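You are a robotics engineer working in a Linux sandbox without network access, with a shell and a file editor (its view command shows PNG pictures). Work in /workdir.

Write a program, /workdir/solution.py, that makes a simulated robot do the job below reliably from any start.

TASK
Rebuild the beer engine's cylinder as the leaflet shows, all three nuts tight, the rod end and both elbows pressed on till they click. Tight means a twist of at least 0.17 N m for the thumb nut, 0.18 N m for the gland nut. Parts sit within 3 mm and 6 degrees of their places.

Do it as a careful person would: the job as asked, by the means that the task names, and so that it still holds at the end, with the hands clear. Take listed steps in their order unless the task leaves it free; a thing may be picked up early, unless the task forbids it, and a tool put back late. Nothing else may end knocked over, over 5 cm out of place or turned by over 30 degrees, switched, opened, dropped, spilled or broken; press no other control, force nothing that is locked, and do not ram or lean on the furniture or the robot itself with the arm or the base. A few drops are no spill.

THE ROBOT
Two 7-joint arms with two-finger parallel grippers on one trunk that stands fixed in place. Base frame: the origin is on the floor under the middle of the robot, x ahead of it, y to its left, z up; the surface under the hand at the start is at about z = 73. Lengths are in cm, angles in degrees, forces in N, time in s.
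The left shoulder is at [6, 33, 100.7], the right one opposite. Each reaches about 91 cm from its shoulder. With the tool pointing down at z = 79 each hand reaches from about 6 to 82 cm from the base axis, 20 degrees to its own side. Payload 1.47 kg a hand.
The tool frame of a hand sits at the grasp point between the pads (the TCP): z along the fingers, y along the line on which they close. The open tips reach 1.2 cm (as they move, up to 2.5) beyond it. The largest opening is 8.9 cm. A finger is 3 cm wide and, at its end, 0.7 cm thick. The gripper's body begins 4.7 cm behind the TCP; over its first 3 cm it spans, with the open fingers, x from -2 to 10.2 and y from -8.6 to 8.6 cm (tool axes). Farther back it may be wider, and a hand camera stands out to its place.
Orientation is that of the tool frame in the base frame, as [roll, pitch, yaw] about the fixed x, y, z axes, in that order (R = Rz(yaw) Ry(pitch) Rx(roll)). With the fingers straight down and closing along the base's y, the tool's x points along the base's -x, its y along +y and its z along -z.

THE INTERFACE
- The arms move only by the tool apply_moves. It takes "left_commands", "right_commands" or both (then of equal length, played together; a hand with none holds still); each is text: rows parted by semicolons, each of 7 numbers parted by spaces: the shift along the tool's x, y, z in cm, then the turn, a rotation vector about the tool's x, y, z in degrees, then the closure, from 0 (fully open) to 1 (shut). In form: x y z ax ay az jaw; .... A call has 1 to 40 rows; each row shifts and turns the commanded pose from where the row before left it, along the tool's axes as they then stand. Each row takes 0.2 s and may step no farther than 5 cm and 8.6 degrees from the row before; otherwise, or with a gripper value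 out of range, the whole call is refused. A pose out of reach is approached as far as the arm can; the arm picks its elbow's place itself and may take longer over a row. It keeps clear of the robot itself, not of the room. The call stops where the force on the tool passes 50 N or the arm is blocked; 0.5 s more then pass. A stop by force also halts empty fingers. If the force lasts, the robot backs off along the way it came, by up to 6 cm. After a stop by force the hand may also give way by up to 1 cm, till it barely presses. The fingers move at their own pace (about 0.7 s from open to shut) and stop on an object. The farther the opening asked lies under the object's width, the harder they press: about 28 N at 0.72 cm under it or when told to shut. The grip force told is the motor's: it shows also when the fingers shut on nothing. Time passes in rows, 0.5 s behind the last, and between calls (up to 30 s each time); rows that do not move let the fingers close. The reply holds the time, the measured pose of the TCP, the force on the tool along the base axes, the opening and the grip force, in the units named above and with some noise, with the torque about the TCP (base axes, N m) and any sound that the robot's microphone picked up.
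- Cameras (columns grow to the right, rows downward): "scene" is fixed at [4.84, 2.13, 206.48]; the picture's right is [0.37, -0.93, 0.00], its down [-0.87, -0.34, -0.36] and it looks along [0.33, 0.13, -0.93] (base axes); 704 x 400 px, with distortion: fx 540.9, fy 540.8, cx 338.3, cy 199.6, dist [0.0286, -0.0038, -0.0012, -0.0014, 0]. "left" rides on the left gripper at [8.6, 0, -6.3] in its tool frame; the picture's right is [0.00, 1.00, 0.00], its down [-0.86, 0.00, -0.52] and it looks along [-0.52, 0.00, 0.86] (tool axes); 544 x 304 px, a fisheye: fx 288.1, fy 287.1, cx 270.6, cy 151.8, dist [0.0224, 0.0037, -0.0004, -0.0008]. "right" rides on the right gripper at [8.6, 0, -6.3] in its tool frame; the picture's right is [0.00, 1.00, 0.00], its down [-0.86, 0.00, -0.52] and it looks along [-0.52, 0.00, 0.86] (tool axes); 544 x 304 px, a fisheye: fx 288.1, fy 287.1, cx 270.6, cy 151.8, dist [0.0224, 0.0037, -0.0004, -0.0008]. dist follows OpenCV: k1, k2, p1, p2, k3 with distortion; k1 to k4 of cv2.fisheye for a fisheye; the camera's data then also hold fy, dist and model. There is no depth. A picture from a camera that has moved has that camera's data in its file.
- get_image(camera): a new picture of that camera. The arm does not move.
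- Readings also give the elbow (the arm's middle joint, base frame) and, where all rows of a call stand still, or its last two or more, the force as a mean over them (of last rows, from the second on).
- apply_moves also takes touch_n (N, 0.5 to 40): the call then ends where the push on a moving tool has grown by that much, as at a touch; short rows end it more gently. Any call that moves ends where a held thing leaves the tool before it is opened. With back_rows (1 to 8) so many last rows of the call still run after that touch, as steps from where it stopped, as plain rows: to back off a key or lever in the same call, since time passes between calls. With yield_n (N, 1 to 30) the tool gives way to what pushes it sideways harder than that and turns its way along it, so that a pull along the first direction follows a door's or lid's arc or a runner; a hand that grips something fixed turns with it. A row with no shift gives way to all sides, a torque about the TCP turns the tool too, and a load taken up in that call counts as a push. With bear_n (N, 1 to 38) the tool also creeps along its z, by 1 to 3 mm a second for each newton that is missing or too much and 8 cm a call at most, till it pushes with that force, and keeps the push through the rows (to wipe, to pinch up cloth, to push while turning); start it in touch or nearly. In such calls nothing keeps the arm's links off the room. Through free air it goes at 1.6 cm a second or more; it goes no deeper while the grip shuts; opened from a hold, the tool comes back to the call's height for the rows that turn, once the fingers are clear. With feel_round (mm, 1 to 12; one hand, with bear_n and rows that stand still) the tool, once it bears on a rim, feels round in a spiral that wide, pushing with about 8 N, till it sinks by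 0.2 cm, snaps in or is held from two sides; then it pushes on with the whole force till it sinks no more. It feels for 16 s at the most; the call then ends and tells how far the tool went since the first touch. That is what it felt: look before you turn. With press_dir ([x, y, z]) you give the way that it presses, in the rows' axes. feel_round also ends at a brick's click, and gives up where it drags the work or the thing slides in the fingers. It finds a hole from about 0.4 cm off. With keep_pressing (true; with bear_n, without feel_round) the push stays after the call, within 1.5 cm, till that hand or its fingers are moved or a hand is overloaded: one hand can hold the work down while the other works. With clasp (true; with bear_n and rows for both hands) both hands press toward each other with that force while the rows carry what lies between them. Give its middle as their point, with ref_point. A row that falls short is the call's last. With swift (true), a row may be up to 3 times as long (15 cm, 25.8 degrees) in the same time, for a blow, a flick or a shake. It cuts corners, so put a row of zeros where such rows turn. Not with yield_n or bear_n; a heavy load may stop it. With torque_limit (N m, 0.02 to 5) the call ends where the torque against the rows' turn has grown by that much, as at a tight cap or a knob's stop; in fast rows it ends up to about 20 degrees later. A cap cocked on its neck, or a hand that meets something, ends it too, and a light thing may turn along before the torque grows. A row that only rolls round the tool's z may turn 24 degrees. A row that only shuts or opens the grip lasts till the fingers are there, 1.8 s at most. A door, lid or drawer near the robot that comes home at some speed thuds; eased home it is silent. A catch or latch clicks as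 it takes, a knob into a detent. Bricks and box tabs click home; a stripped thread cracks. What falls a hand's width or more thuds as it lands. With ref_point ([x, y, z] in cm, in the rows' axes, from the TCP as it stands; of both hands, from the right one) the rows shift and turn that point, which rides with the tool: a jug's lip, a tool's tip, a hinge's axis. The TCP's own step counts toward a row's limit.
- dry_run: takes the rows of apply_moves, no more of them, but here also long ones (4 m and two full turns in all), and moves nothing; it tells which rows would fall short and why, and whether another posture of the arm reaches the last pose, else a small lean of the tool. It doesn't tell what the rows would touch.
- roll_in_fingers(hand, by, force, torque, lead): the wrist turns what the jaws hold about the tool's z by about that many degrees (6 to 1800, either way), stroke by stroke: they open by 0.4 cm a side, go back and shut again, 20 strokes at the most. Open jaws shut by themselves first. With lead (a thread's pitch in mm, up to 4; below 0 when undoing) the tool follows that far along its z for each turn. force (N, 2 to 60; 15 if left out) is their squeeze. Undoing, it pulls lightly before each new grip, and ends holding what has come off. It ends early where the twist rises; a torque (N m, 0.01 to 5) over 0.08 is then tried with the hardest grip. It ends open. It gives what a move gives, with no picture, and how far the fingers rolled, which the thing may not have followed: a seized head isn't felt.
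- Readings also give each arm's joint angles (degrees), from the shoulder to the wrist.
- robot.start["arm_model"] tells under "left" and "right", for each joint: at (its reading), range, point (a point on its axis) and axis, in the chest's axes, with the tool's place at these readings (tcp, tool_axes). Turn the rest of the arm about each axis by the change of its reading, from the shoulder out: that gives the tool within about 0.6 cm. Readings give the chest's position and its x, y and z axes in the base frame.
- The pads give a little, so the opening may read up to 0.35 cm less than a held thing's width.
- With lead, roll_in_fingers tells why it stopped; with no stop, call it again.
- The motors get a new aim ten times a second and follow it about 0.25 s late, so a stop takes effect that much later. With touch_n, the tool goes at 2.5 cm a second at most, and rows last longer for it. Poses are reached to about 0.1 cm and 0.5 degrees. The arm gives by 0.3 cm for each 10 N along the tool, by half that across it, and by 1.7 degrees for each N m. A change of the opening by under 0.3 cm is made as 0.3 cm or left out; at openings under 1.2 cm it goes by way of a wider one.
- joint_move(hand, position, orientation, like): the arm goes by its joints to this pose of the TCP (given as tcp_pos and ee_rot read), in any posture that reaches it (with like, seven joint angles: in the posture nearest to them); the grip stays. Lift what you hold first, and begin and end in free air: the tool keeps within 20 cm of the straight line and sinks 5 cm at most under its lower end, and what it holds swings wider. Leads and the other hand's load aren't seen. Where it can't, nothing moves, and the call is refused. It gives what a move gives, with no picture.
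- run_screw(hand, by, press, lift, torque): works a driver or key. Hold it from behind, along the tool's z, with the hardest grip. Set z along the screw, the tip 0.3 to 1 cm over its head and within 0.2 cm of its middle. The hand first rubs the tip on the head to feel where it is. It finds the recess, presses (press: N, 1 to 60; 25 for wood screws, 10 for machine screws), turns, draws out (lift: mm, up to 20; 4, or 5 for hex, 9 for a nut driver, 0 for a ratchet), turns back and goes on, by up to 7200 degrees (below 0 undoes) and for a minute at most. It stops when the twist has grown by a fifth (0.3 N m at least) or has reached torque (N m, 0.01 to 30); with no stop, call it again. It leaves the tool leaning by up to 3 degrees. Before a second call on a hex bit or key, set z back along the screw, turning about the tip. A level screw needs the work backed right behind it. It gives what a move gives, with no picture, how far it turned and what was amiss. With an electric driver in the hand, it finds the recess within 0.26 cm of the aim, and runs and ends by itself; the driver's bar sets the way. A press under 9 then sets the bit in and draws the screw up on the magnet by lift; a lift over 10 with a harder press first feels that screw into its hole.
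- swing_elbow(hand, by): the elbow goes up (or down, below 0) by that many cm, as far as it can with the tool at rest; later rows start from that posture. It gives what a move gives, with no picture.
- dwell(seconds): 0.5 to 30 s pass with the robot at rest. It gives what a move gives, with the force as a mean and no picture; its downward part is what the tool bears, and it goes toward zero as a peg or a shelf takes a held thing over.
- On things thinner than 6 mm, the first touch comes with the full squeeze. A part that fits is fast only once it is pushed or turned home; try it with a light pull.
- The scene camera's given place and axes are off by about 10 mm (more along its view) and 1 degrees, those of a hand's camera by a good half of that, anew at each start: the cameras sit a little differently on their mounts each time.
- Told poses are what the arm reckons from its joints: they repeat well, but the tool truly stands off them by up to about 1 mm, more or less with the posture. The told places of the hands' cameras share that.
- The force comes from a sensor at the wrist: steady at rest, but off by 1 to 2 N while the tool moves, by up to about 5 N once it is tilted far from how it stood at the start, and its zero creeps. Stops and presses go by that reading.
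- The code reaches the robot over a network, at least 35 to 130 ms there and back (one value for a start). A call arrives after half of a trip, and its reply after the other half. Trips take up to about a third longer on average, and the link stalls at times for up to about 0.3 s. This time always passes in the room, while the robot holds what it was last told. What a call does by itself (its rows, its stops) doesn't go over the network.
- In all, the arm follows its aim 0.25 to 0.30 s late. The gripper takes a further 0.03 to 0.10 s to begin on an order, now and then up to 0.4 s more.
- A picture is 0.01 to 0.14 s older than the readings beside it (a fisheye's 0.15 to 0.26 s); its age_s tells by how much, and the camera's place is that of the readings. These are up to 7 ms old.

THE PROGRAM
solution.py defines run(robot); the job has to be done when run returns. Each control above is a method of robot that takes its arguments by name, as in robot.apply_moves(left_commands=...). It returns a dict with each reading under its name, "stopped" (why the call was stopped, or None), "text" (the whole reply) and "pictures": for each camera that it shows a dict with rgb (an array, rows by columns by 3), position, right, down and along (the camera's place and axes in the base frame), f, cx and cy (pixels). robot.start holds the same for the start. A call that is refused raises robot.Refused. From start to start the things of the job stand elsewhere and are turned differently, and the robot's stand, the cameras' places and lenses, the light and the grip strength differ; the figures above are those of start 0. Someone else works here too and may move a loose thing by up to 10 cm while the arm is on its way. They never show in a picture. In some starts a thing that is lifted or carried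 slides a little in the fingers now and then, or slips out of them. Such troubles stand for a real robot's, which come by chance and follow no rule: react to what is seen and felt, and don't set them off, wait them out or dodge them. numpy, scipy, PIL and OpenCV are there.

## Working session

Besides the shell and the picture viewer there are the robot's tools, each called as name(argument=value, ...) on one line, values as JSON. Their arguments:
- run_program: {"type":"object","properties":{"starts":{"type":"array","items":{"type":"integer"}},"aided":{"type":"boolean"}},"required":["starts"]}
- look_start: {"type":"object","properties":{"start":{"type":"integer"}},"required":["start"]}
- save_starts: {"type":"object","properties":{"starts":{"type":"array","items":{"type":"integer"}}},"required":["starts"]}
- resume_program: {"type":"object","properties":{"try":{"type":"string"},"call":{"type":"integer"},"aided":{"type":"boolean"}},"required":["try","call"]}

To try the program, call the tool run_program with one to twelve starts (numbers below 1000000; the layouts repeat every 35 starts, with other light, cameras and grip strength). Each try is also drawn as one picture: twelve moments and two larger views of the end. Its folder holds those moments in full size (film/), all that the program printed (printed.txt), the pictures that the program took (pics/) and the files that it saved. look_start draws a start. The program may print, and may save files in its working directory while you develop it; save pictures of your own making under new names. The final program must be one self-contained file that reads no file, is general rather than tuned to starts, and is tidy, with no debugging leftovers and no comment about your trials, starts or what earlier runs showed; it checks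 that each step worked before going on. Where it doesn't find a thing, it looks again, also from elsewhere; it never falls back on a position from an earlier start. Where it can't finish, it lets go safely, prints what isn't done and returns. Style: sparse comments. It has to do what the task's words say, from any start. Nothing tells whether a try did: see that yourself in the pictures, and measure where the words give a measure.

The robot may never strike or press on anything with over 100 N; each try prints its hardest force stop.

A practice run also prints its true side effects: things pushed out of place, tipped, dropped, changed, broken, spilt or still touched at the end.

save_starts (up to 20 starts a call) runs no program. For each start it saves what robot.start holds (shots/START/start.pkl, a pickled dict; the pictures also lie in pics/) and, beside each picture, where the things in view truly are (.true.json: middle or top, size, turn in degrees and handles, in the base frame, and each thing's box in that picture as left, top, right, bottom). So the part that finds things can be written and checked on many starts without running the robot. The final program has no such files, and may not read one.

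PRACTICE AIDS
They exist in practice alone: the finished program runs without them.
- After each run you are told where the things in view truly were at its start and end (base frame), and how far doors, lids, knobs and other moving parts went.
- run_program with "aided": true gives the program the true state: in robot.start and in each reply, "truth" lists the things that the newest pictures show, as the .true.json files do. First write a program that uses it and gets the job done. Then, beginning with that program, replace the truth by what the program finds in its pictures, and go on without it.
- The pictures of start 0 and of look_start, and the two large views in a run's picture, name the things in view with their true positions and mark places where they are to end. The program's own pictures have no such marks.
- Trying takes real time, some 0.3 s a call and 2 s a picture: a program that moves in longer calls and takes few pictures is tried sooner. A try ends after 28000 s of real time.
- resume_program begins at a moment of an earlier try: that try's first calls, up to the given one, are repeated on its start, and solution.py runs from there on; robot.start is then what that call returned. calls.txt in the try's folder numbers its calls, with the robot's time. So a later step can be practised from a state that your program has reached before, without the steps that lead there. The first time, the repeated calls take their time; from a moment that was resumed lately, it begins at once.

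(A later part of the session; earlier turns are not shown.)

```bash
cd /workdir && cat src/g_cell.py src/k_nuts.py dev/logger.py dev/m2.py dev/n.sh; cat /tmp/t.py
```

```text
# ---------------------------------------------------------------- the workplace

def bottom_end_near(shot, pose):
    """The best fit of the bottom end in one shot, within some cm of the pose."""
    best = None
    for x, y in sorted(product((0, -2, 2, -4, 4), repeat=2), key=norm)[:21]:
        fit = level_fit([shot], BOTTOM_END, shift(x, y) @ pose, (2, 2, 0.5, 3), (12, 10, 8, 6, 4, 3, 2, 1.5))
        best = fit if best is None or fit.share > best.share else best
        if best.share > 0.55 or best.count < 60:
            break
    return best


def calibrate(shots, pose):
    """Fits the mount of a hand's camera together with the bottom end's pose as that hand finds it."""
    def posed(x):
        return nudged(pose, np.r_[x[6:9], 0, 0, x[9]])

    mount = shots[0].mount
    x, told = np.r_[mount, 0, 0, 0, 0], np.zeros(10)
    spread = [0.6, 0.6, 1, 0.6, 0.6, 0.6, 2, 2, 0.04, 3]
    sights = [Sight(s, BOTTOM_END, lambda x, s=s: inv(s.place(x[:6])) @ posed(x)) for s in shots]
    for s in sights:
        alone = bottom_end_near(s.shot, pose)
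        s.outline(x)
        s.target = s.shot.pixel(carry(alone.pose, s.P))
        s.weight = np.full(len(s.P), float(alone.share > 0.36 and alone.count > 120))
    x = Fit(sights, x, spread, (6, 4), told, matched=True).x
    sights += [Sight(s, BLOCK, lambda x, s=s: inv(s.place(x[:6])) @ posed(x) @ shift(BLOCK_X)) for s in shots]
    x = Fit(sights, x, spread, (5, 4, 3, 2), told).x
    sights += [Sight(s, FINGER_EDGES, lambda x, s=s: inv(s.place(x[:6])) @ s.tool, clear=True, masked=False)
               for s in shots]
    fit = Fit(sights, x, spread, (5, 4, 3, 2, 2, 1.5, 1.5), told)
    mount[:] = fit.x[:6]
    for s in shots:
        s.mask_fingers()
    fit.pose = posed(fit.x)
    return fit


class Cell:
    def __init__(self, robot):
        self.robot, self.reply = robot, robot.start
        chest = frame(self.reply["chest position"], np.array(self.reply["chest axes"], float).T)
        self.hands = [Hand(self, name, robot.start["arm_model"][name], chest) for name in HANDS]
        self.workers, self.clicks = [], 0
        self.chance = np.random.default_rng(0)
        self.floor = BENCH + 24
        self.plan = self.top = None
        self.base, self.block = Thing("bottom end", BOTTOM_END), Thing("block", BLOCK)
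        self.leaflet, self.tower = Thing("leaflet", LEAFLET, gap=1.0), Thing("finished cylinder", TOWER)
        self.parts = [Thing(name) for name in LOOKS for _ in range(1 + (name in ("barrel seal", "thumb nut")))]
        self.things = [self.base, self.block, self.leaflet] + self.parts + [self.tower]

    def call(self, name, **arguments):
        reply = getattr(self.robot, name)(**arguments)
        if "left_tcp_pos" in reply:
            self.reply = reply
        heard = reply["text"].partition("heard:")[2].partition("\n")[0]
        self.clicks += "click" in heard or "snap" in heard
        return reply

    def balls(self, skip=()):
        if self.base.pose is None:
            return np.zeros((0, 4))
        furniture = np.c_[carry(self.base.pose, FURNITURE[:, :3]), FURNITURE[:, 3]]
        return np.vstack([t.balls() for t in self.things if t.pose is not None and t not in skip] + [furniture])

    def from_wall(self, P):
        return np.full(len(P), WALL) if self.base.pose is None else WALL - carry(inv(self.base.pose), P)[:, 0]

    def headroom(self):
        """The height of the TCP that clears the tall parts while they are loose, wherever they stand."""
        return BENCH + max([p.skin[:, 2].max() + 4 for p in self.parts if p.loose and p.pose is not None] + [0])

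    def overview(self):
        return Shot(self.call("get_image", camera="scene")["pictures"]["scene"], np.zeros(6))

    def find_bottom_end(self):
        pictures = self.robot.start["pictures"]
        shots = [Shot(pictures["scene"], np.zeros(6))] + [Shot(pictures[h.name], h.mount, h.pose) for h in self.hands]
        for hand, shot in zip(self.hands, shots[1:]):
            hand.glare = shot.glare
        fit = spot_bottom_end(shots)
        if fit.share < 0.5:
            for hand in self.hands:
                hand.park()
            fit = spot_bottom_end([self.overview()] + [hand.shoot() for hand in self.hands])
        if fit.share < 0.4:
            raise Trouble("the bottom end is not to be seen")
        self.base.pose = frame((*fit.pose[:2, 3], BENCH), fit.pose[:3, :3])

    def look_down(self, hand, target, yaw, pitch=0):
        """A picture of the target from above the tallest things, taken as nearly as asked."""
        yaw = heading(target - hand.chain.shoulder) + hand.side * yaw
        yaws = yaw + np.arange(-45, 46, 15)
        views = hand.viewpoints(target, (30, 33, 36, 40, 44), yaws, np.arange(-10, 51, 10))
        views = [v for v in views if v[1][2, 3] > BENCH + 28]
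        views.sort(key=lambda v: v[0][0] / 3 + abs(v[0][1] - yaw) / 12 + abs(v[0][2] - pitch) / 10 - 2 * v[2])
        for _, pose, _ in views[:3]:
            if hand.plan(pose) is not None:
                with suppress(Trouble):
                    hand.travel(pose)
                return [hand.shoot()]
        return []

    def survey(self):
        self.find_bottom_end()
        self.workers = [h for h in self.hands if apart(frame(h.chain.shoulder), self.base.pose) < 80]
        shots = []
        for hand in self.workers:
            hand.other.park()
            mine = []
            for yaw, pitch in ((45, 0), (90, 20), (135, 0), (180, 20), (225, 10), (270, 20)):
                mine += self.look_down(hand, self.base.pose[:3, 3] + 4 * UP, yaw, pitch)
            for x, y, yaw in ((-14, -18, 180), (10, -18, 90), (10, 28, 90), (-14, 28, 180), (-12, 24, 45), (-12, -16, 45)):
                target = carry(self.base.pose, (x, y, 0))
                if self.nearest(target) is hand:
                    mine += self.look_down(hand, target, yaw, 15)
            fit = len(mine) > 2 and calibrate(mine, self.base.pose)
            if not fit or fit.share < 0.38:
                raise Trouble(f"the {hand.name} hand gets no good view of the bottom end")
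            hand.glare = np.mean([s.glare for s in mine])
            hand.base = self.base.pose = fit.pose
            shots += mine
        self.leaflet.pose = spot_leaflet(shots, self.base.pose).pose
        self.block.pose = level_fit(shots, BLOCK, self.base.pose @ shift(BLOCK_X), (0.5, 0.5, 0.02, 1)).pose
        self.plan = Plan(self.base.pose, (-36, 34), (-42, 58), 0.2)
        self.top = bench_top(shots, self.plan)
        self.identify(self.parts, shots)

    def nearest(self, target):
        return min(self.workers, key=lambda h: max(norm(h.chain.shoulder[:2] - target[:2]), 100 * h.glare))

    def identify(self, parts, shots, near=None, fallen=False):
        """Finds the parts in the shots; those that do not show are left without a pose."""
        allowed = cv2.dilate(self.top, np.ones((11, 11), np.uint8))
        if near is not None:
            allowed = allowed * (np.linalg.norm(self.plan.P[..., :2] - near[:2], axis=-1) < 18)
        for part in parts:
            part.pose = None
        self.plan.drape([self.base, self.block] + [p for p in self.parts if not p.loose] if fallen else [])
        for part in parts:
            for s in shots:
                s.mask_fingers()
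                if part.name != "barrel":
                    s.mask_sheet(self.leaflet.pose, (-21.6, -0.3), (21.6, 30.5))
            others = [t for t in self.things if t is not part and t is not self.leaflet]
            fits = [sighting(shots, self.plan, allowed, part, others, tumbled) for tumbled in {False, fallen}]
            fit = max(filter(None, fits), key=lambda f: f.merit, default=None)
            part.lost = fit is None or fit.merit < part.faint * (1.1 if near is None else 1.4)
            if not part.lost:
                part.pose = fit.pose
        tall = [p for p in self.parts if p.pose is None and p.name in ("piston", "barrel")]
        self.floor = BENCH + (24 if tall else 5 if any(p.pose is None for p in self.parts) else 0)

    def seek(self, parts):
        """Looks for parts round where they were, then all over the bench."""
        if not parts:
            return
        wide = [carry(self.base.pose, (x, y, 0)) for y in (-20, 8, 36) for x in (-14, 12)]
        last = parts[0].centre if len(parts) == 1 and parts[0].pose is not None else None
        shots, aside = [], self.chance.uniform(-30, 30)
        for near, targets, yaws in ((last, [last], (60, 150, 240)), (None, wide, (110, 220))):
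            if not parts or targets[0] is None:
                continue
            self.floor = max(self.floor, BENCH + 24 * any(p.name in ("piston", "barrel") for p in parts))
            for target in targets:
                hand = self.nearest(target)
                hand.other.park()
                for yaw in yaws:
                    shots += self.look_down(hand, np.r_[target[:2], BENCH], yaw + aside, 15)
            if shots:
                self.identify(parts, shots, near, fallen=True)
                parts = [p for p in parts if p.lost]
        if parts:
            raise Trouble("not found: " + ", ".join(p.name for p in parts))


# ---------------------------------------------------------------- turning nuts

BEARING, ENOUGH, TIGHT = 0.12, 0.2, 0.25


class Winder:
    """Turns the nut that a hand holds clockwise, in strokes about the nut's upright axis."""

    def __init__(self, move, goal, lead):
        self.hand, self.grip, self.span, self.lead = move.hand, move.grip, max(move.seat.rolls), lead
        self.axis = frame((goal @ self.hand.grip)[:3, 3])
        self.start = inv(self.axis) @ above(goal, self.hand.aim[2, 3] - goal[2, 3])
        self.roll = self.turned = 0.0
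        self.strokes = 0

    def pose(self, roll, turned):
        return self.axis @ shift(z=-min(self.lead * turned / 360, 0.6)) @ spin(z=-roll) @ self.start

    def twist(self):
        return self.hand.moment(self.axis[:3, 3])[2]

    def go_back(self, roll):
        hand, slack = self.hand, self.grip.width + 0.7
        rolls = np.linspace(self.roll, roll, 2 + int(abs(self.roll - roll) / 22))[1:]
        poses = [self.pose(roll, self.turned) for roll in rolls]
        rows = [hand.row(opening=slack)] + hand.rows(poses, hand.aim, slack) + [hand.row(opening=slack)]
        if abs(self.grip.pitch) > 10 or self.strokes % 6 == 5:
            hand.play(rows, swift=True)
            rows = hand.rows(poses[-1:], hand.aim, slack)
        hand.play(rows + [hand.row()], bound=True, swift=True)
        hand.check_hold()
        self.roll = roll

    def advance(self, by, **how):
        pace = np.interp(abs(self.grip.pitch), (0, 20), (22, 7.8))
        steps = np.linspace(0, by, 2 + int(by / pace))[1:]
        reply = self.hand.follow([self.pose(self.roll + a, self.turned + a) for a in steps], 1, bound=True,
                                 swift=bool(steps[0] > 7.8), **how)
        gone = by + wrap(heading(self.pose(self.roll + by, 0)[:3, 1]) - heading(self.hand.pose[:3, 1])) * bool(reply["stopped"])
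        self.roll, self.turned = self.roll + gone, self.turned + gone
        self.axis[:2, 3] += 0.008 * self.hand.push[:2] * min(gone / 40, 1)
        return reply

    def wind(self, most):
        """Turns until the nut bears (True) or has gone that many degrees in all."""
        while self.turned < most:
            if self.turned:
                self.go_back(-self.span)
            # Slipping pads pass on a twist that swells and fades with each facet, so the strokes end at changing angles.
            self.strokes += 1
            reply = self.advance(self.span - self.roll - 9 * (self.strokes % 3 == 1) - 18 * (self.strokes % 3 == 2), torque_limit=0.3)
            if reply["stopped"] or self.twist() > BEARING:
                return True
        return False

    def strain(self, wanted):
        """Turns on in small steps; gives the highest twist that the nut has stood."""
        self.go_back(-16)
        highest = 0
        while highest < wanted and self.roll < 16:
            self.advance(4)
            highest = max(highest, self.twist())
        return highest

    def tighten(self, most):
        """Turns until the nut is tight (True) or has gone that many degrees in all."""
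        wanted = TIGHT
        while self.wind(most):
            twist = self.strain(wanted)
            if twist >= wanted:
                return True
            if twist > ENOUGH - 0.03:
                wanted = max(wanted - 0.015, ENOUGH - 0.015)
        return False

    def caught(self):
        """Whether the thread holds against a light pull."""
        hand = self.hand
        before = hand.push[2]
        hand.slide(0.3 * UP, still=2, bound=True)
        holds = hand.push[2] < before - 2.5
        hand.slide(-0.3 * UP, bound=True)
        return holds


class Logged:
    def __init__(self, robot):
        self._r, self.start, self.Refused, self.log = robot, robot.start, robot.Refused, [("start", {}, robot.start)]

    def __getattr__(self, name):
        def call(**k):
            try:
                r = getattr(self._r, name)(**k)
            except self.Refused as e:
                self.log.append((name, k, str(e)))
                raise
            if r.get("time", 0) - self.start["time"] > 2500:
                raise SystemError("dev time cap")
            keep = dict(r)
            if name != "get_image":
                keep.pop("pictures", None)
            self.log.append((name, k, keep))
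            if r.get("truth"):
                DEV["last"] = r["truth"]
            odd = [l for l in r["text"].split("\n") if not l.startswith(("left_", "right_", "time", "chest", "left joints", "right joints", "stops so far")) and l.strip()]
            if name != "get_image" and odd:
                note("  ~", " | ".join(odd).replace("the force on the tool changed by as much as was asked; the commanded pose now lies on the row's line, as far along as the tool got", "TOUCH").replace("the torque grew by the amount asked; the commanded pose is now the measured one", "TORQUE").replace(" (left hand)", "").replace(" (right hand)", "").replace("apply_moves ", "")[:300])
            return r
        return call


DEV = {"truth": {}, "fits": [], "notes": [], "base": 0}
VERBOSE = True


def note(*a):
    import io
    f = io.StringIO()
    print(f"[{DEV['base'] + len(DEV['robot'].log) - 1}]", *a, file=f)
    open("notes.txt", "a").write(f.getvalue())


def _wrap(cls, name, after):
    old = getattr(cls, name)

    def new(self, *a, **k):
        r = old(self, *a, **k)
        after(self, r, *a, **k)
        return r
    setattr(cls, name, new)


_Fit_init = Fit.__init__


def _fit_init(self, sights, *a, **k):
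    _Fit_init(self, sights, *a, **k)
    import sys
    f = sys._getframe(1)
    names = []
    while f and len(names) < 6:
        names.append(f.f_code.co_name)
        f = f.f_back
    if not {"sighting", "calibrate", "spot_bottom_end", "survey", "tumbled_fit", "rod_tip"} & set(names) and not (names[0] == "fitted" and np.any(a[0])):
        tag = [n for n in names if n not in ("free_fit", "judged_fit", "fitted", "tried", "level_fit", "new", "<genexpr>", "<listcomp>")][0]
        for s in sights:
            if len(s.P):
                DEV["fits"].append((DEV["base"] + len(DEV["robot"].log) - 1, tag, getattr(s.shot, "call", 0),
                                    s.shot.lens(carry(s.relative(self.x), s.P)).astype(np.float32), self.share))
        note("  fit", tag, self.x.round(2), "n", self.count, "share %.2f" % self.share)


Fit.__init__ = _fit_init
_wrap(Hand, "shoot", lambda self, r: setattr(r, "call", DEV["base"] + len(DEV["robot"].log) - 1))


def save_state(cell, tag):
    import pickle
    n = DEV["base"] + len(DEV["robot"].log) - 1
    keep = {k: v for k, v in cell.__dict__.items() if k not in ("robot", "reply")}
    robot, reply = cell.robot, cell.reply
    cell.robot = cell.reply = None
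    state = {"n": n, "model": robot.start["arm_model"], "hands": [{k: v for k, v in h.__dict__.items() if k not in ("cell", "chain", "held", "way")} for h in cell.hands],
             "things": [{k: v for k, v in t.__dict__.items() if k not in ("solids", "skin", "core", "middle", "seat", "faint")} for t in cell.things],
             "workers": [h.name for h in cell.workers], "floor": cell.floor, "top": np.packbits(cell.top), "origin": cell.plan.origin,
             "extra": {k: v for k, v in keep.items() if k in ("done", "clicks")}}
    cell.robot, cell.reply = robot, reply
    pickle.dump(state, open(f"state_{tag}.pkl", "wb"))
    note("== state", tag)


def load_state(cell, blob):
    import pickle, base64, zlib
    state = pickle.loads(zlib.decompress(base64.b64decode(blob)))
    DEV["base"] = state["n"]
    for h, d in zip(cell.hands, state["hands"]):
        h.__dict__.update(d)
        if "aim" not in d: h.aim = h.pose
    for t, d in zip(cell.things, state["things"]):
        t.__dict__.update(d)
    cell.workers = [h for h in cell.hands if h.name in state["workers"]]
    cell.floor = state["floor"]
    cell.plan = Plan(state["origin"], (-36, 34), (-42, 58), 0.2)
    cell.top = np.unpackbits(state["top"])[:cell.plan.P[..., 0].size].reshape(cell.plan.P.shape[:2])
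    cell.__dict__.update(state["extra"])


_run = run


def run(robot):
    import pickle, time, traceback
    np.set_printoptions(precision=2, suppress=True, linewidth=170)
    r = DEV["robot"] = Logged(robot)
    if STATE:
        import base64, zlib
        r.start = dict(r.start, arm_model=pickle.loads(zlib.decompress(base64.b64decode(STATE)))["model"])
        r.log[0] = ("start", {}, r.start)
    DEV["last"] = r.start.get("truth") or []
    DEV["rng"] = np.random.default_rng(int(r.start["pictures"]["scene"]["rgb"].sum()) if "scene" in r.start.get("pictures", {}) else 0)
    t = time.time(); c = time.process_time()
    try:
        _run(r)
    except Exception:
        note(traceback.format_exc()); print(traceback.format_exc().splitlines()[-1])
    finally:
        cuts = [i for i, x in enumerate(r.log) if x[0] == "get_image"][50::50]
        for j, (a, b) in enumerate(zip([0] + cuts, cuts + [None])):
            pickle.dump(r.log[a:b], open("log%02d.pkl" % j, "wb"))
        pickle.dump((DEV["base"], DEV["fits"]), open("fits.pkl", "wb"))
        print("real %.0f cpu %.0f" % (time.time() - t, time.process_time() - c))


def true(name):
    return [(t["centre"], t["foot_top_z"], t["yaw"], t["tilt"], t["size"]) for t in DEV.get("last", []) if t["name"].endswith(name)]


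def rel(cell, name, near=None):
    B = inv(cell.base.pose)
    if not true(name): return "unseen"
    t = min(true(name), key=lambda t: norm(np.array(t[0]) - near))
    p = carry(B, t[0])
    return "(%.1f,%.1f,%.1f-%.1f y%.0f t%.0f)" % (p[0], p[1], t[1][0] - 73, t[1][1] - 73, wrap(t[2] - heading(cell.base.pose[:3, 0])), t[3])


def _hold_error(hand):
    if hand.held is None or not true(hand.held.name): return ""
    c = carry(hand.pose @ hand.grip, hand.held.middle)
    t = min(true(hand.held.name), key=lambda t: norm(np.array(t[0]) - c))
    return f"err {(np.array(t[0]) - c).round(2)} tilt {t[3]:.0f}/{between((hand.pose @ hand.grip)[:3, 2], UP):.0f}"


_wrap(Handler, "next_move", lambda self, m, part, seat: note("no move") if not m else note("move", part.name, m.hand.name, "p%.0f w%.1f s%.1f" % (m.grip.pitch, m.grip.width, m.score), "" if m.seat is seat else f"via {m.end[:3, 3].round(1)}"))
_wrap(Handler, "move_aside", lambda self, m, part, ends: note("aside", part.name, m and (m.hand.name, "lean %.0f w%.1f g%.1f c%.1f s%.1f" % (between(m.take[:3, 2], -UP), m.grip.width, m.grip.gap, m.grip.cost, m.score)), rel(self, part.name, part.centre)))
_wrap(Handler, "drag_clear", lambda self, r, part: note("dragged", part.name))
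_Trouble_init = Trouble.__init__
Trouble.__init__ = lambda self, *a: (note("trouble", *a), _Trouble_init(self, *a))[1]
_wrap(Handler, "close_on", lambda self, r, hand, *a: note("close", r, hand.opening, hand.reading("grasp_force"), _hold_error(hand)))
_wrap(Handler, "look_at_hold", lambda self, r, hand, *a: note("hold", _hold_error(hand)))
_wrap(Handler, "lower", lambda self, r, hand, *a: note("lower %.2f" % r, hand.push, _hold_error(hand)))
_wrap(Handler, "feel", lambda self, r, hand, *a: note("feel", hand.pose[:3, 3], hand.push, _hold_error(hand)))
_wrap(Handler, "misfit", lambda self, r, hand, part, *a, **k: note("seated", part.name, rel(self, part.name, part.centre), "saw", None if r is None else (r[:3, 3].round(2), "tilt %.0f yaw %.1f" % (between(r[:3, 2], UP), heading(r[:3, 0]))), "merit %.2f n %d" % DEV["judged"]))
_judged = judged_fit


def judged_fit(*a, **k):
    f = _judged(*a, **k)
    DEV["judged"] = (f.merit, f.count)
    return f


_wrap(Handler, "sidestep", lambda self, r, hand, goal: note("sidestep", r, goal[:2, 3], _hold_error(hand)))
_wrap(Handler, "rod_tip", lambda self, r, piston: note("tip", r, rel(self, "piston", piston.centre)))
_wrap(Winder, "tighten", lambda self, r, most: note("wind", r, "%.0f twist %.2f" % (self.turned, self.twist()), _hold_error(self.hand)))
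_wrap(Winder, "strain", lambda self, r, wanted: note("strain %.0f %.2f/%.2f" % (self.turned, r, wanted), rel(self.hand.cell, self.hand.held.name, self.axis[:3, 3])))
_wrap(Winder, "caught", lambda self, r: note("caught", r))
_press = Handler.press


def _traced(self, hand, home, *a, **k):
    n = len(DEV["robot"].log)
    r = _press(self, hand, home, *a, **k)
    rs = [x[2] for x in DEV["robot"].log[n:] if x[0] == "apply_moves"]
    note("press", r, " ".join("%.2f:%.0f" % (x[hand.name + "_tcp_pos"][2] - home, x[hand.name + "_wrist_force"][2] - hand.idle_force[2]) for x in rs), _hold_error(hand))
    return r


Handler.press = _traced
_follow = Hand.follow


def _tfollow(self, poses, *a, **k):
    import sys
    if DROP and self.held and sys._getframe(1).f_code.co_name == "travel" and DEV["rng"].random() < DROP.get(self.held.name, DROP.get("", 0)) and DEV.setdefault("dropped", {}).setdefault(id(self.held), 0) < 1:
        DEV["dropped"][id(self.held)] += 1
        n = DEV["rng"].integers(1, max(2, int(len(poses) * 0.75)))
        note("DROP", self.held.name, "at %.1f" % (poses[n - 1][2, 3] - 73))
        rows = self.rows(poses[:n + 1], self.aim)
        rows[-1][6] = self.row(opening=self.opening + 1.5)[6]
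        self.play(rows + [self.row(opening=self.opening + 1.5)] * 2)
        return self.jaws(self.asked)
    r = _follow(self, poses, *a, **k)
    if k.get("torque_limit") == 0.4:
        note("turned", self.reading("moment"), self.push)
    return r


Hand.follow = _tfollow
_wrap(Cell, "seek", lambda self, r, parts: parts and note("sought", [(p.name, carry(inv(self.base.pose), p.centre).round(1), round(p.tilt), rel(self, p.name, p.centre)) for p in parts], "merit %.2f n %d" % DEV["judged"]))
_print = print


def print(*a, **k):
    _print(*a, **k)
    if "file" not in k:
        note("!!", *a)


def run(robot):
    cell = Job(robot)
    cell.done = 0
    if STATE:
        load_state(cell, STATE)
    for name, step in cell.steps()[cell.done:STOP]:
        note("#", step.__name__)
        if not cell.do(name, step):
            print("NOT DONE", step.__name__)
            break
        cell.done += 1
        save_state(cell, "%02d" % cell.done)
    else:
        print("all done")
    cell.withdraw()
#!/bin/bash
# n.sh start from to
d=$(ls -d /workdir/runs/*_start$1 | tail -1); [ -d /workdir/runs/$1 ] && d=/workdir/runs/$1
grep -v "  fit" $d/notes.txt | grep -v "TORQUE\|~ stopped in row [0-9]*: TOUCH\|== state" | sed 's/; the commanded pose is now the measured one//; s/array(//g; s/  */ /g' | cut -c1-${W:-170} | sed -n "/$2/,/${3:-zzzz}/p"
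import sys; sys.path.insert(0,'/workdir/dev')
from tbar import *
M=mouth((2.69,2.41,2.2,11.1))
def both(s): return np.dstack([imgs['boost'](s),glassy(s)[...,1]])
for k,n,s,t,_ in data:
    out=[]
    for img in (imgs['boost'](s),):
        t0=time.time()
        fs=sorted([fit(s,t,M,lambda s:img,1,(dx,0,dz),(0.1,0.04,0.1),(3,2,1.5,1.5)) for dx in (-0.38,-0.23,-0.08,0.07,0.22,0.37) for dz in np.arange(-1.1,1.2,0.15)],key=lambda f:-f.share)
        b=fs[0]; o=next(f for f in fs if norm(f.x-b.x)>0.2)
        out.append('%s %.2f next %.2f %s %.1fs'%(b.x.round(2),b.share,o.share,o.x.round(1),time.time()-t0))
    T=frame(b.x)@inv(s.tool)@frame(np.array(t['centre'])-5.875*UP); V=inv(s.place())@s.tool; m=carry(T,11.4*UP)
    for img in (imgs["boost"](s),):
        si=Sight(s,SHAPES['barrel'],lambda x:V@frame(m,turn((x[1],x[0],0)))@frame(-m)@T,masked=False); si.image=img
        fs=sorted([Fit([si],(a,0),(3,0.3),(4,3,2,1.5)) for a in np.arange(-12.7,13,2)],key=lambda f:-f.share)
        o=next(f for f in fs if abs(f.x[0]-fs[0].x[0])>1.5)
        out.append('%.1f %.2f/%.2f'%(fs[0].x[0],fs[0].share,o.share))
    print(k[2:],*out,sep=' | ')
```

```bash
cd /workdir && cat dev/tbar.py dev/v.py | head -150; cat dev/off.py
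```

```text
import sys,time; sys.path.insert(0,'/workdir/dev')
from dv import *
data=[d for d in pickle.load(open('/tmp/hold.pkl','rb')) if d[3]['name']!='piston' and d[3]['tilt']<=1]
for d in data: d[2].smooth=cv2.GaussianBlur(d[2].rgb.astype(np.float32),(0,0),0.6)
def mouth(p):
    Ro,Rs,Ri,zs=p
    return [Lathe([(zs-0.02,Ro),(zs,Ro),(zs+0.01,Rs),(BARREL_TALL,Rs)],[(zs,Ri),(BARREL_TALL,Ri)],rims=[(zs,Ro),(zs+0.01,Rs),(BARREL_TALL,Rs),(BARREL_TALL,Ri)])]
def fit(s,t,solids,img,clear,x0=(0,0,0),sp=(0.1,0.05,0.1),reaches=(4,3,2,1.5)):
    T=inv(s.tool)@frame(np.array(t['centre'])-5.875*UP); V=inv(s.place())@s.tool
    si=Sight(s,solids,lambda x:V@frame(x)@T,clear=clear,masked=False); si.image=img(s)
    return Fit([si],x0,sp,reaches)
imgs={'smooth':lambda s:s.smooth,'glassy':glassy,'boost':lambda s: np.maximum(3*(s.smooth-cv2.GaussianBlur(s.smooth,(0,0),8))+100,0)}
if __name__=='__main__':
  for nm,img in imgs.items():
    for clear in (0,1):
        fs=[fit(s,t,mouth((2.69,2.42,2.17,11.08)),img,clear) for _,_,s,t,_ in data]
        print(nm,clear,'share %.2f min %.2f'%(np.mean([f.share for f in fs]),min(f.share for f in fs)),np.mean([f.x for f in fs],0).round(2),np.std([f.x for f in fs],0).round(2))
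  p=np.array((2.69,2.42,2.17,11.08)); sc=lambda p:np.mean([fit(s,t,mouth(p),imgs['boost'],1).share for _,_,s,t,_ in data]); best=sc(p)
  for step in (0.04,0.02):
    for i in range(4):
      for sg in (1,-1):
        while True:
            q=p.copy(); q[i]+=sg*step; v=sc(q)
            if v>best: p,best=q,v
            else: break
    print(p,best)
import sys; sys.path.insert(0,'/workdir/dev')
from dv import *
exec(sys.argv[1])
"""offline planning over all layouts: python3 dev/off.py lo hi"""
import sys; sys.path.insert(0,'/workdir/dev')
from dv import *
FIX=pickle.load(open('/workdir/dev/keep/fix.pkl','rb'))
class R: pass
def layout(k):
    r=R(); r.start=pickle.load(open(f'/workdir/shots/{k}/start.pkl','rb'))
    c=Job(r); B=FIX[k].copy(); B[2,3]=73; c.base.pose=B; c.block.pose=B@shift(BLOCK_X)
    c.workers=[h for h in c.hands if apart(frame(h.chain.shoulder),B)<80]
    for h in c.hands: h.base=B
    T={}
    for cam in ('scene','left','right'):
        for t in json.load(open(f'/workdir/shots/{k}/pics/000_{cam}.true.json'))['things']: T[t['name'],tuple(t['centre'])]=t
    for t in T.values():
        n=t['name'].replace('cylinder ','')
        if n=='leaflet': c.leaflet.pose=frame((*t['centre'][:2],73))@spin(z=t['yaw']+90)@shift(-7.1)@spin(y=LEAFLET_LEAN); continue
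        ps=[p for p in c.parts if p.name==n and p.pose is None]
        if not ps: continue
        p=ps[0]
        if n.endswith('elbow') or n=='rod end':
            rs=rests(p); rng=np.random.default_rng(k+int(os.environ.get('SEED',0))*100); best=None
            for i in rng.permutation(len(rs)):
                T0=frame((*t['centre'][:2],73+max(0,t['centre'][2]-73.8)*(n!='rod end')))@rs[i]
                d=min(0.02,min(depth_in(o.solids,carry(inv(o.pose),p.balls(T0)[:,:3])).min() for o in (c.base,c.block)))
                if best is None or d>best[0]+.03: best=(d,T0)
            p.pose=best[1]
        else:
            Rz=spin(z=t['yaw']+90); m=carry(Rz,p.middle); p.pose=frame((t['centre'][0]-m[0],t['centre'][1]-m[1],t['foot_top_z'][0]))@Rz
    c.plan=Plan(B,(-36,34),(-42,58),0.2); L=carry(inv(B),c.plan.P); c.top=((L[...,0]>-25.5)&(L[...,1]>-31)).astype(np.uint8); c.floor=73
    return c
class Done(Exception): pass
def dry(c,k):
    out=[]
    def deliver(part,seat):
        for _ in range(4):
            t=time.time()
            m=c.next_move(part,seat)
            if not m: out.append('FAIL!'); part.pose=c.base.pose@seat.poses[0]; raise Done
            out.append(f"{m.hand.name[0]}{m.grip.pitch:.0f}"+(f"({m.score:.1f})" if m.score<2.5 else '')+('' if m.seat is seat else '>')+(f'[{time.time()-t:.0f}s]' if time.time()-t>8 else ''))
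            part.pose=c.base.pose@m.end
            if m.seat is seat: raise Done
    c.deliver=deliver; c.rod_tip=lambda p:np.zeros(3)
    for p in c.parts:
        if p.pose is None: p.pose=c.base.pose@shift(-12,-12)@rests(p)[0]
    pre=[]
    def grasp(part,m): pre.append(f"{part.name}:{m.hand.name[0]}{m.grip.pitch:.0f}({m.score:.1f})"); part.pose=c.base.pose@m.end; return True
    def drag(part): pre.append('DRAG '+part.name); raise Trouble
    c.drag_clear=drag; c.recover=lambda:None
    c.grasp=grasp; c.bring=c.let_go=lambda m:None
    t=time.time(); c.clear_the_way(); pre.append('%.0fs'%(time.time()-t))
    for name,step in c.steps():
        if name is None: continue
        ps=[p for p in c.parts if p.name==name and p.loose and p.pose is not None]
        out.append('|'+name.split()[0][:3])
        if not ps:
            p=[p for p in c.parts if p.name==name and p.loose][0]; p.pose=c.base.pose@shift(-12,-12)@rests(p)[0]; ps=[p]; out.append('?')
        try: step(ps[0])
        except Done: pass
        if name=='thumb nut': ps[0].pose=shift(z=-.55)@ps[0].pose
        if name=='gland nut': ps[0].pose=shift(z=-.5)@ps[0].pose
        ps[0].loose=False
    s=' '.join(out).replace(' |','|'); print(k,*pre,s if len(sys.argv)>2 else s[s.rindex('|inl'):],flush=True)
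if __name__=='__main__':
    for k in eval(sys.argv[1]): dry(layout(k),k)
```

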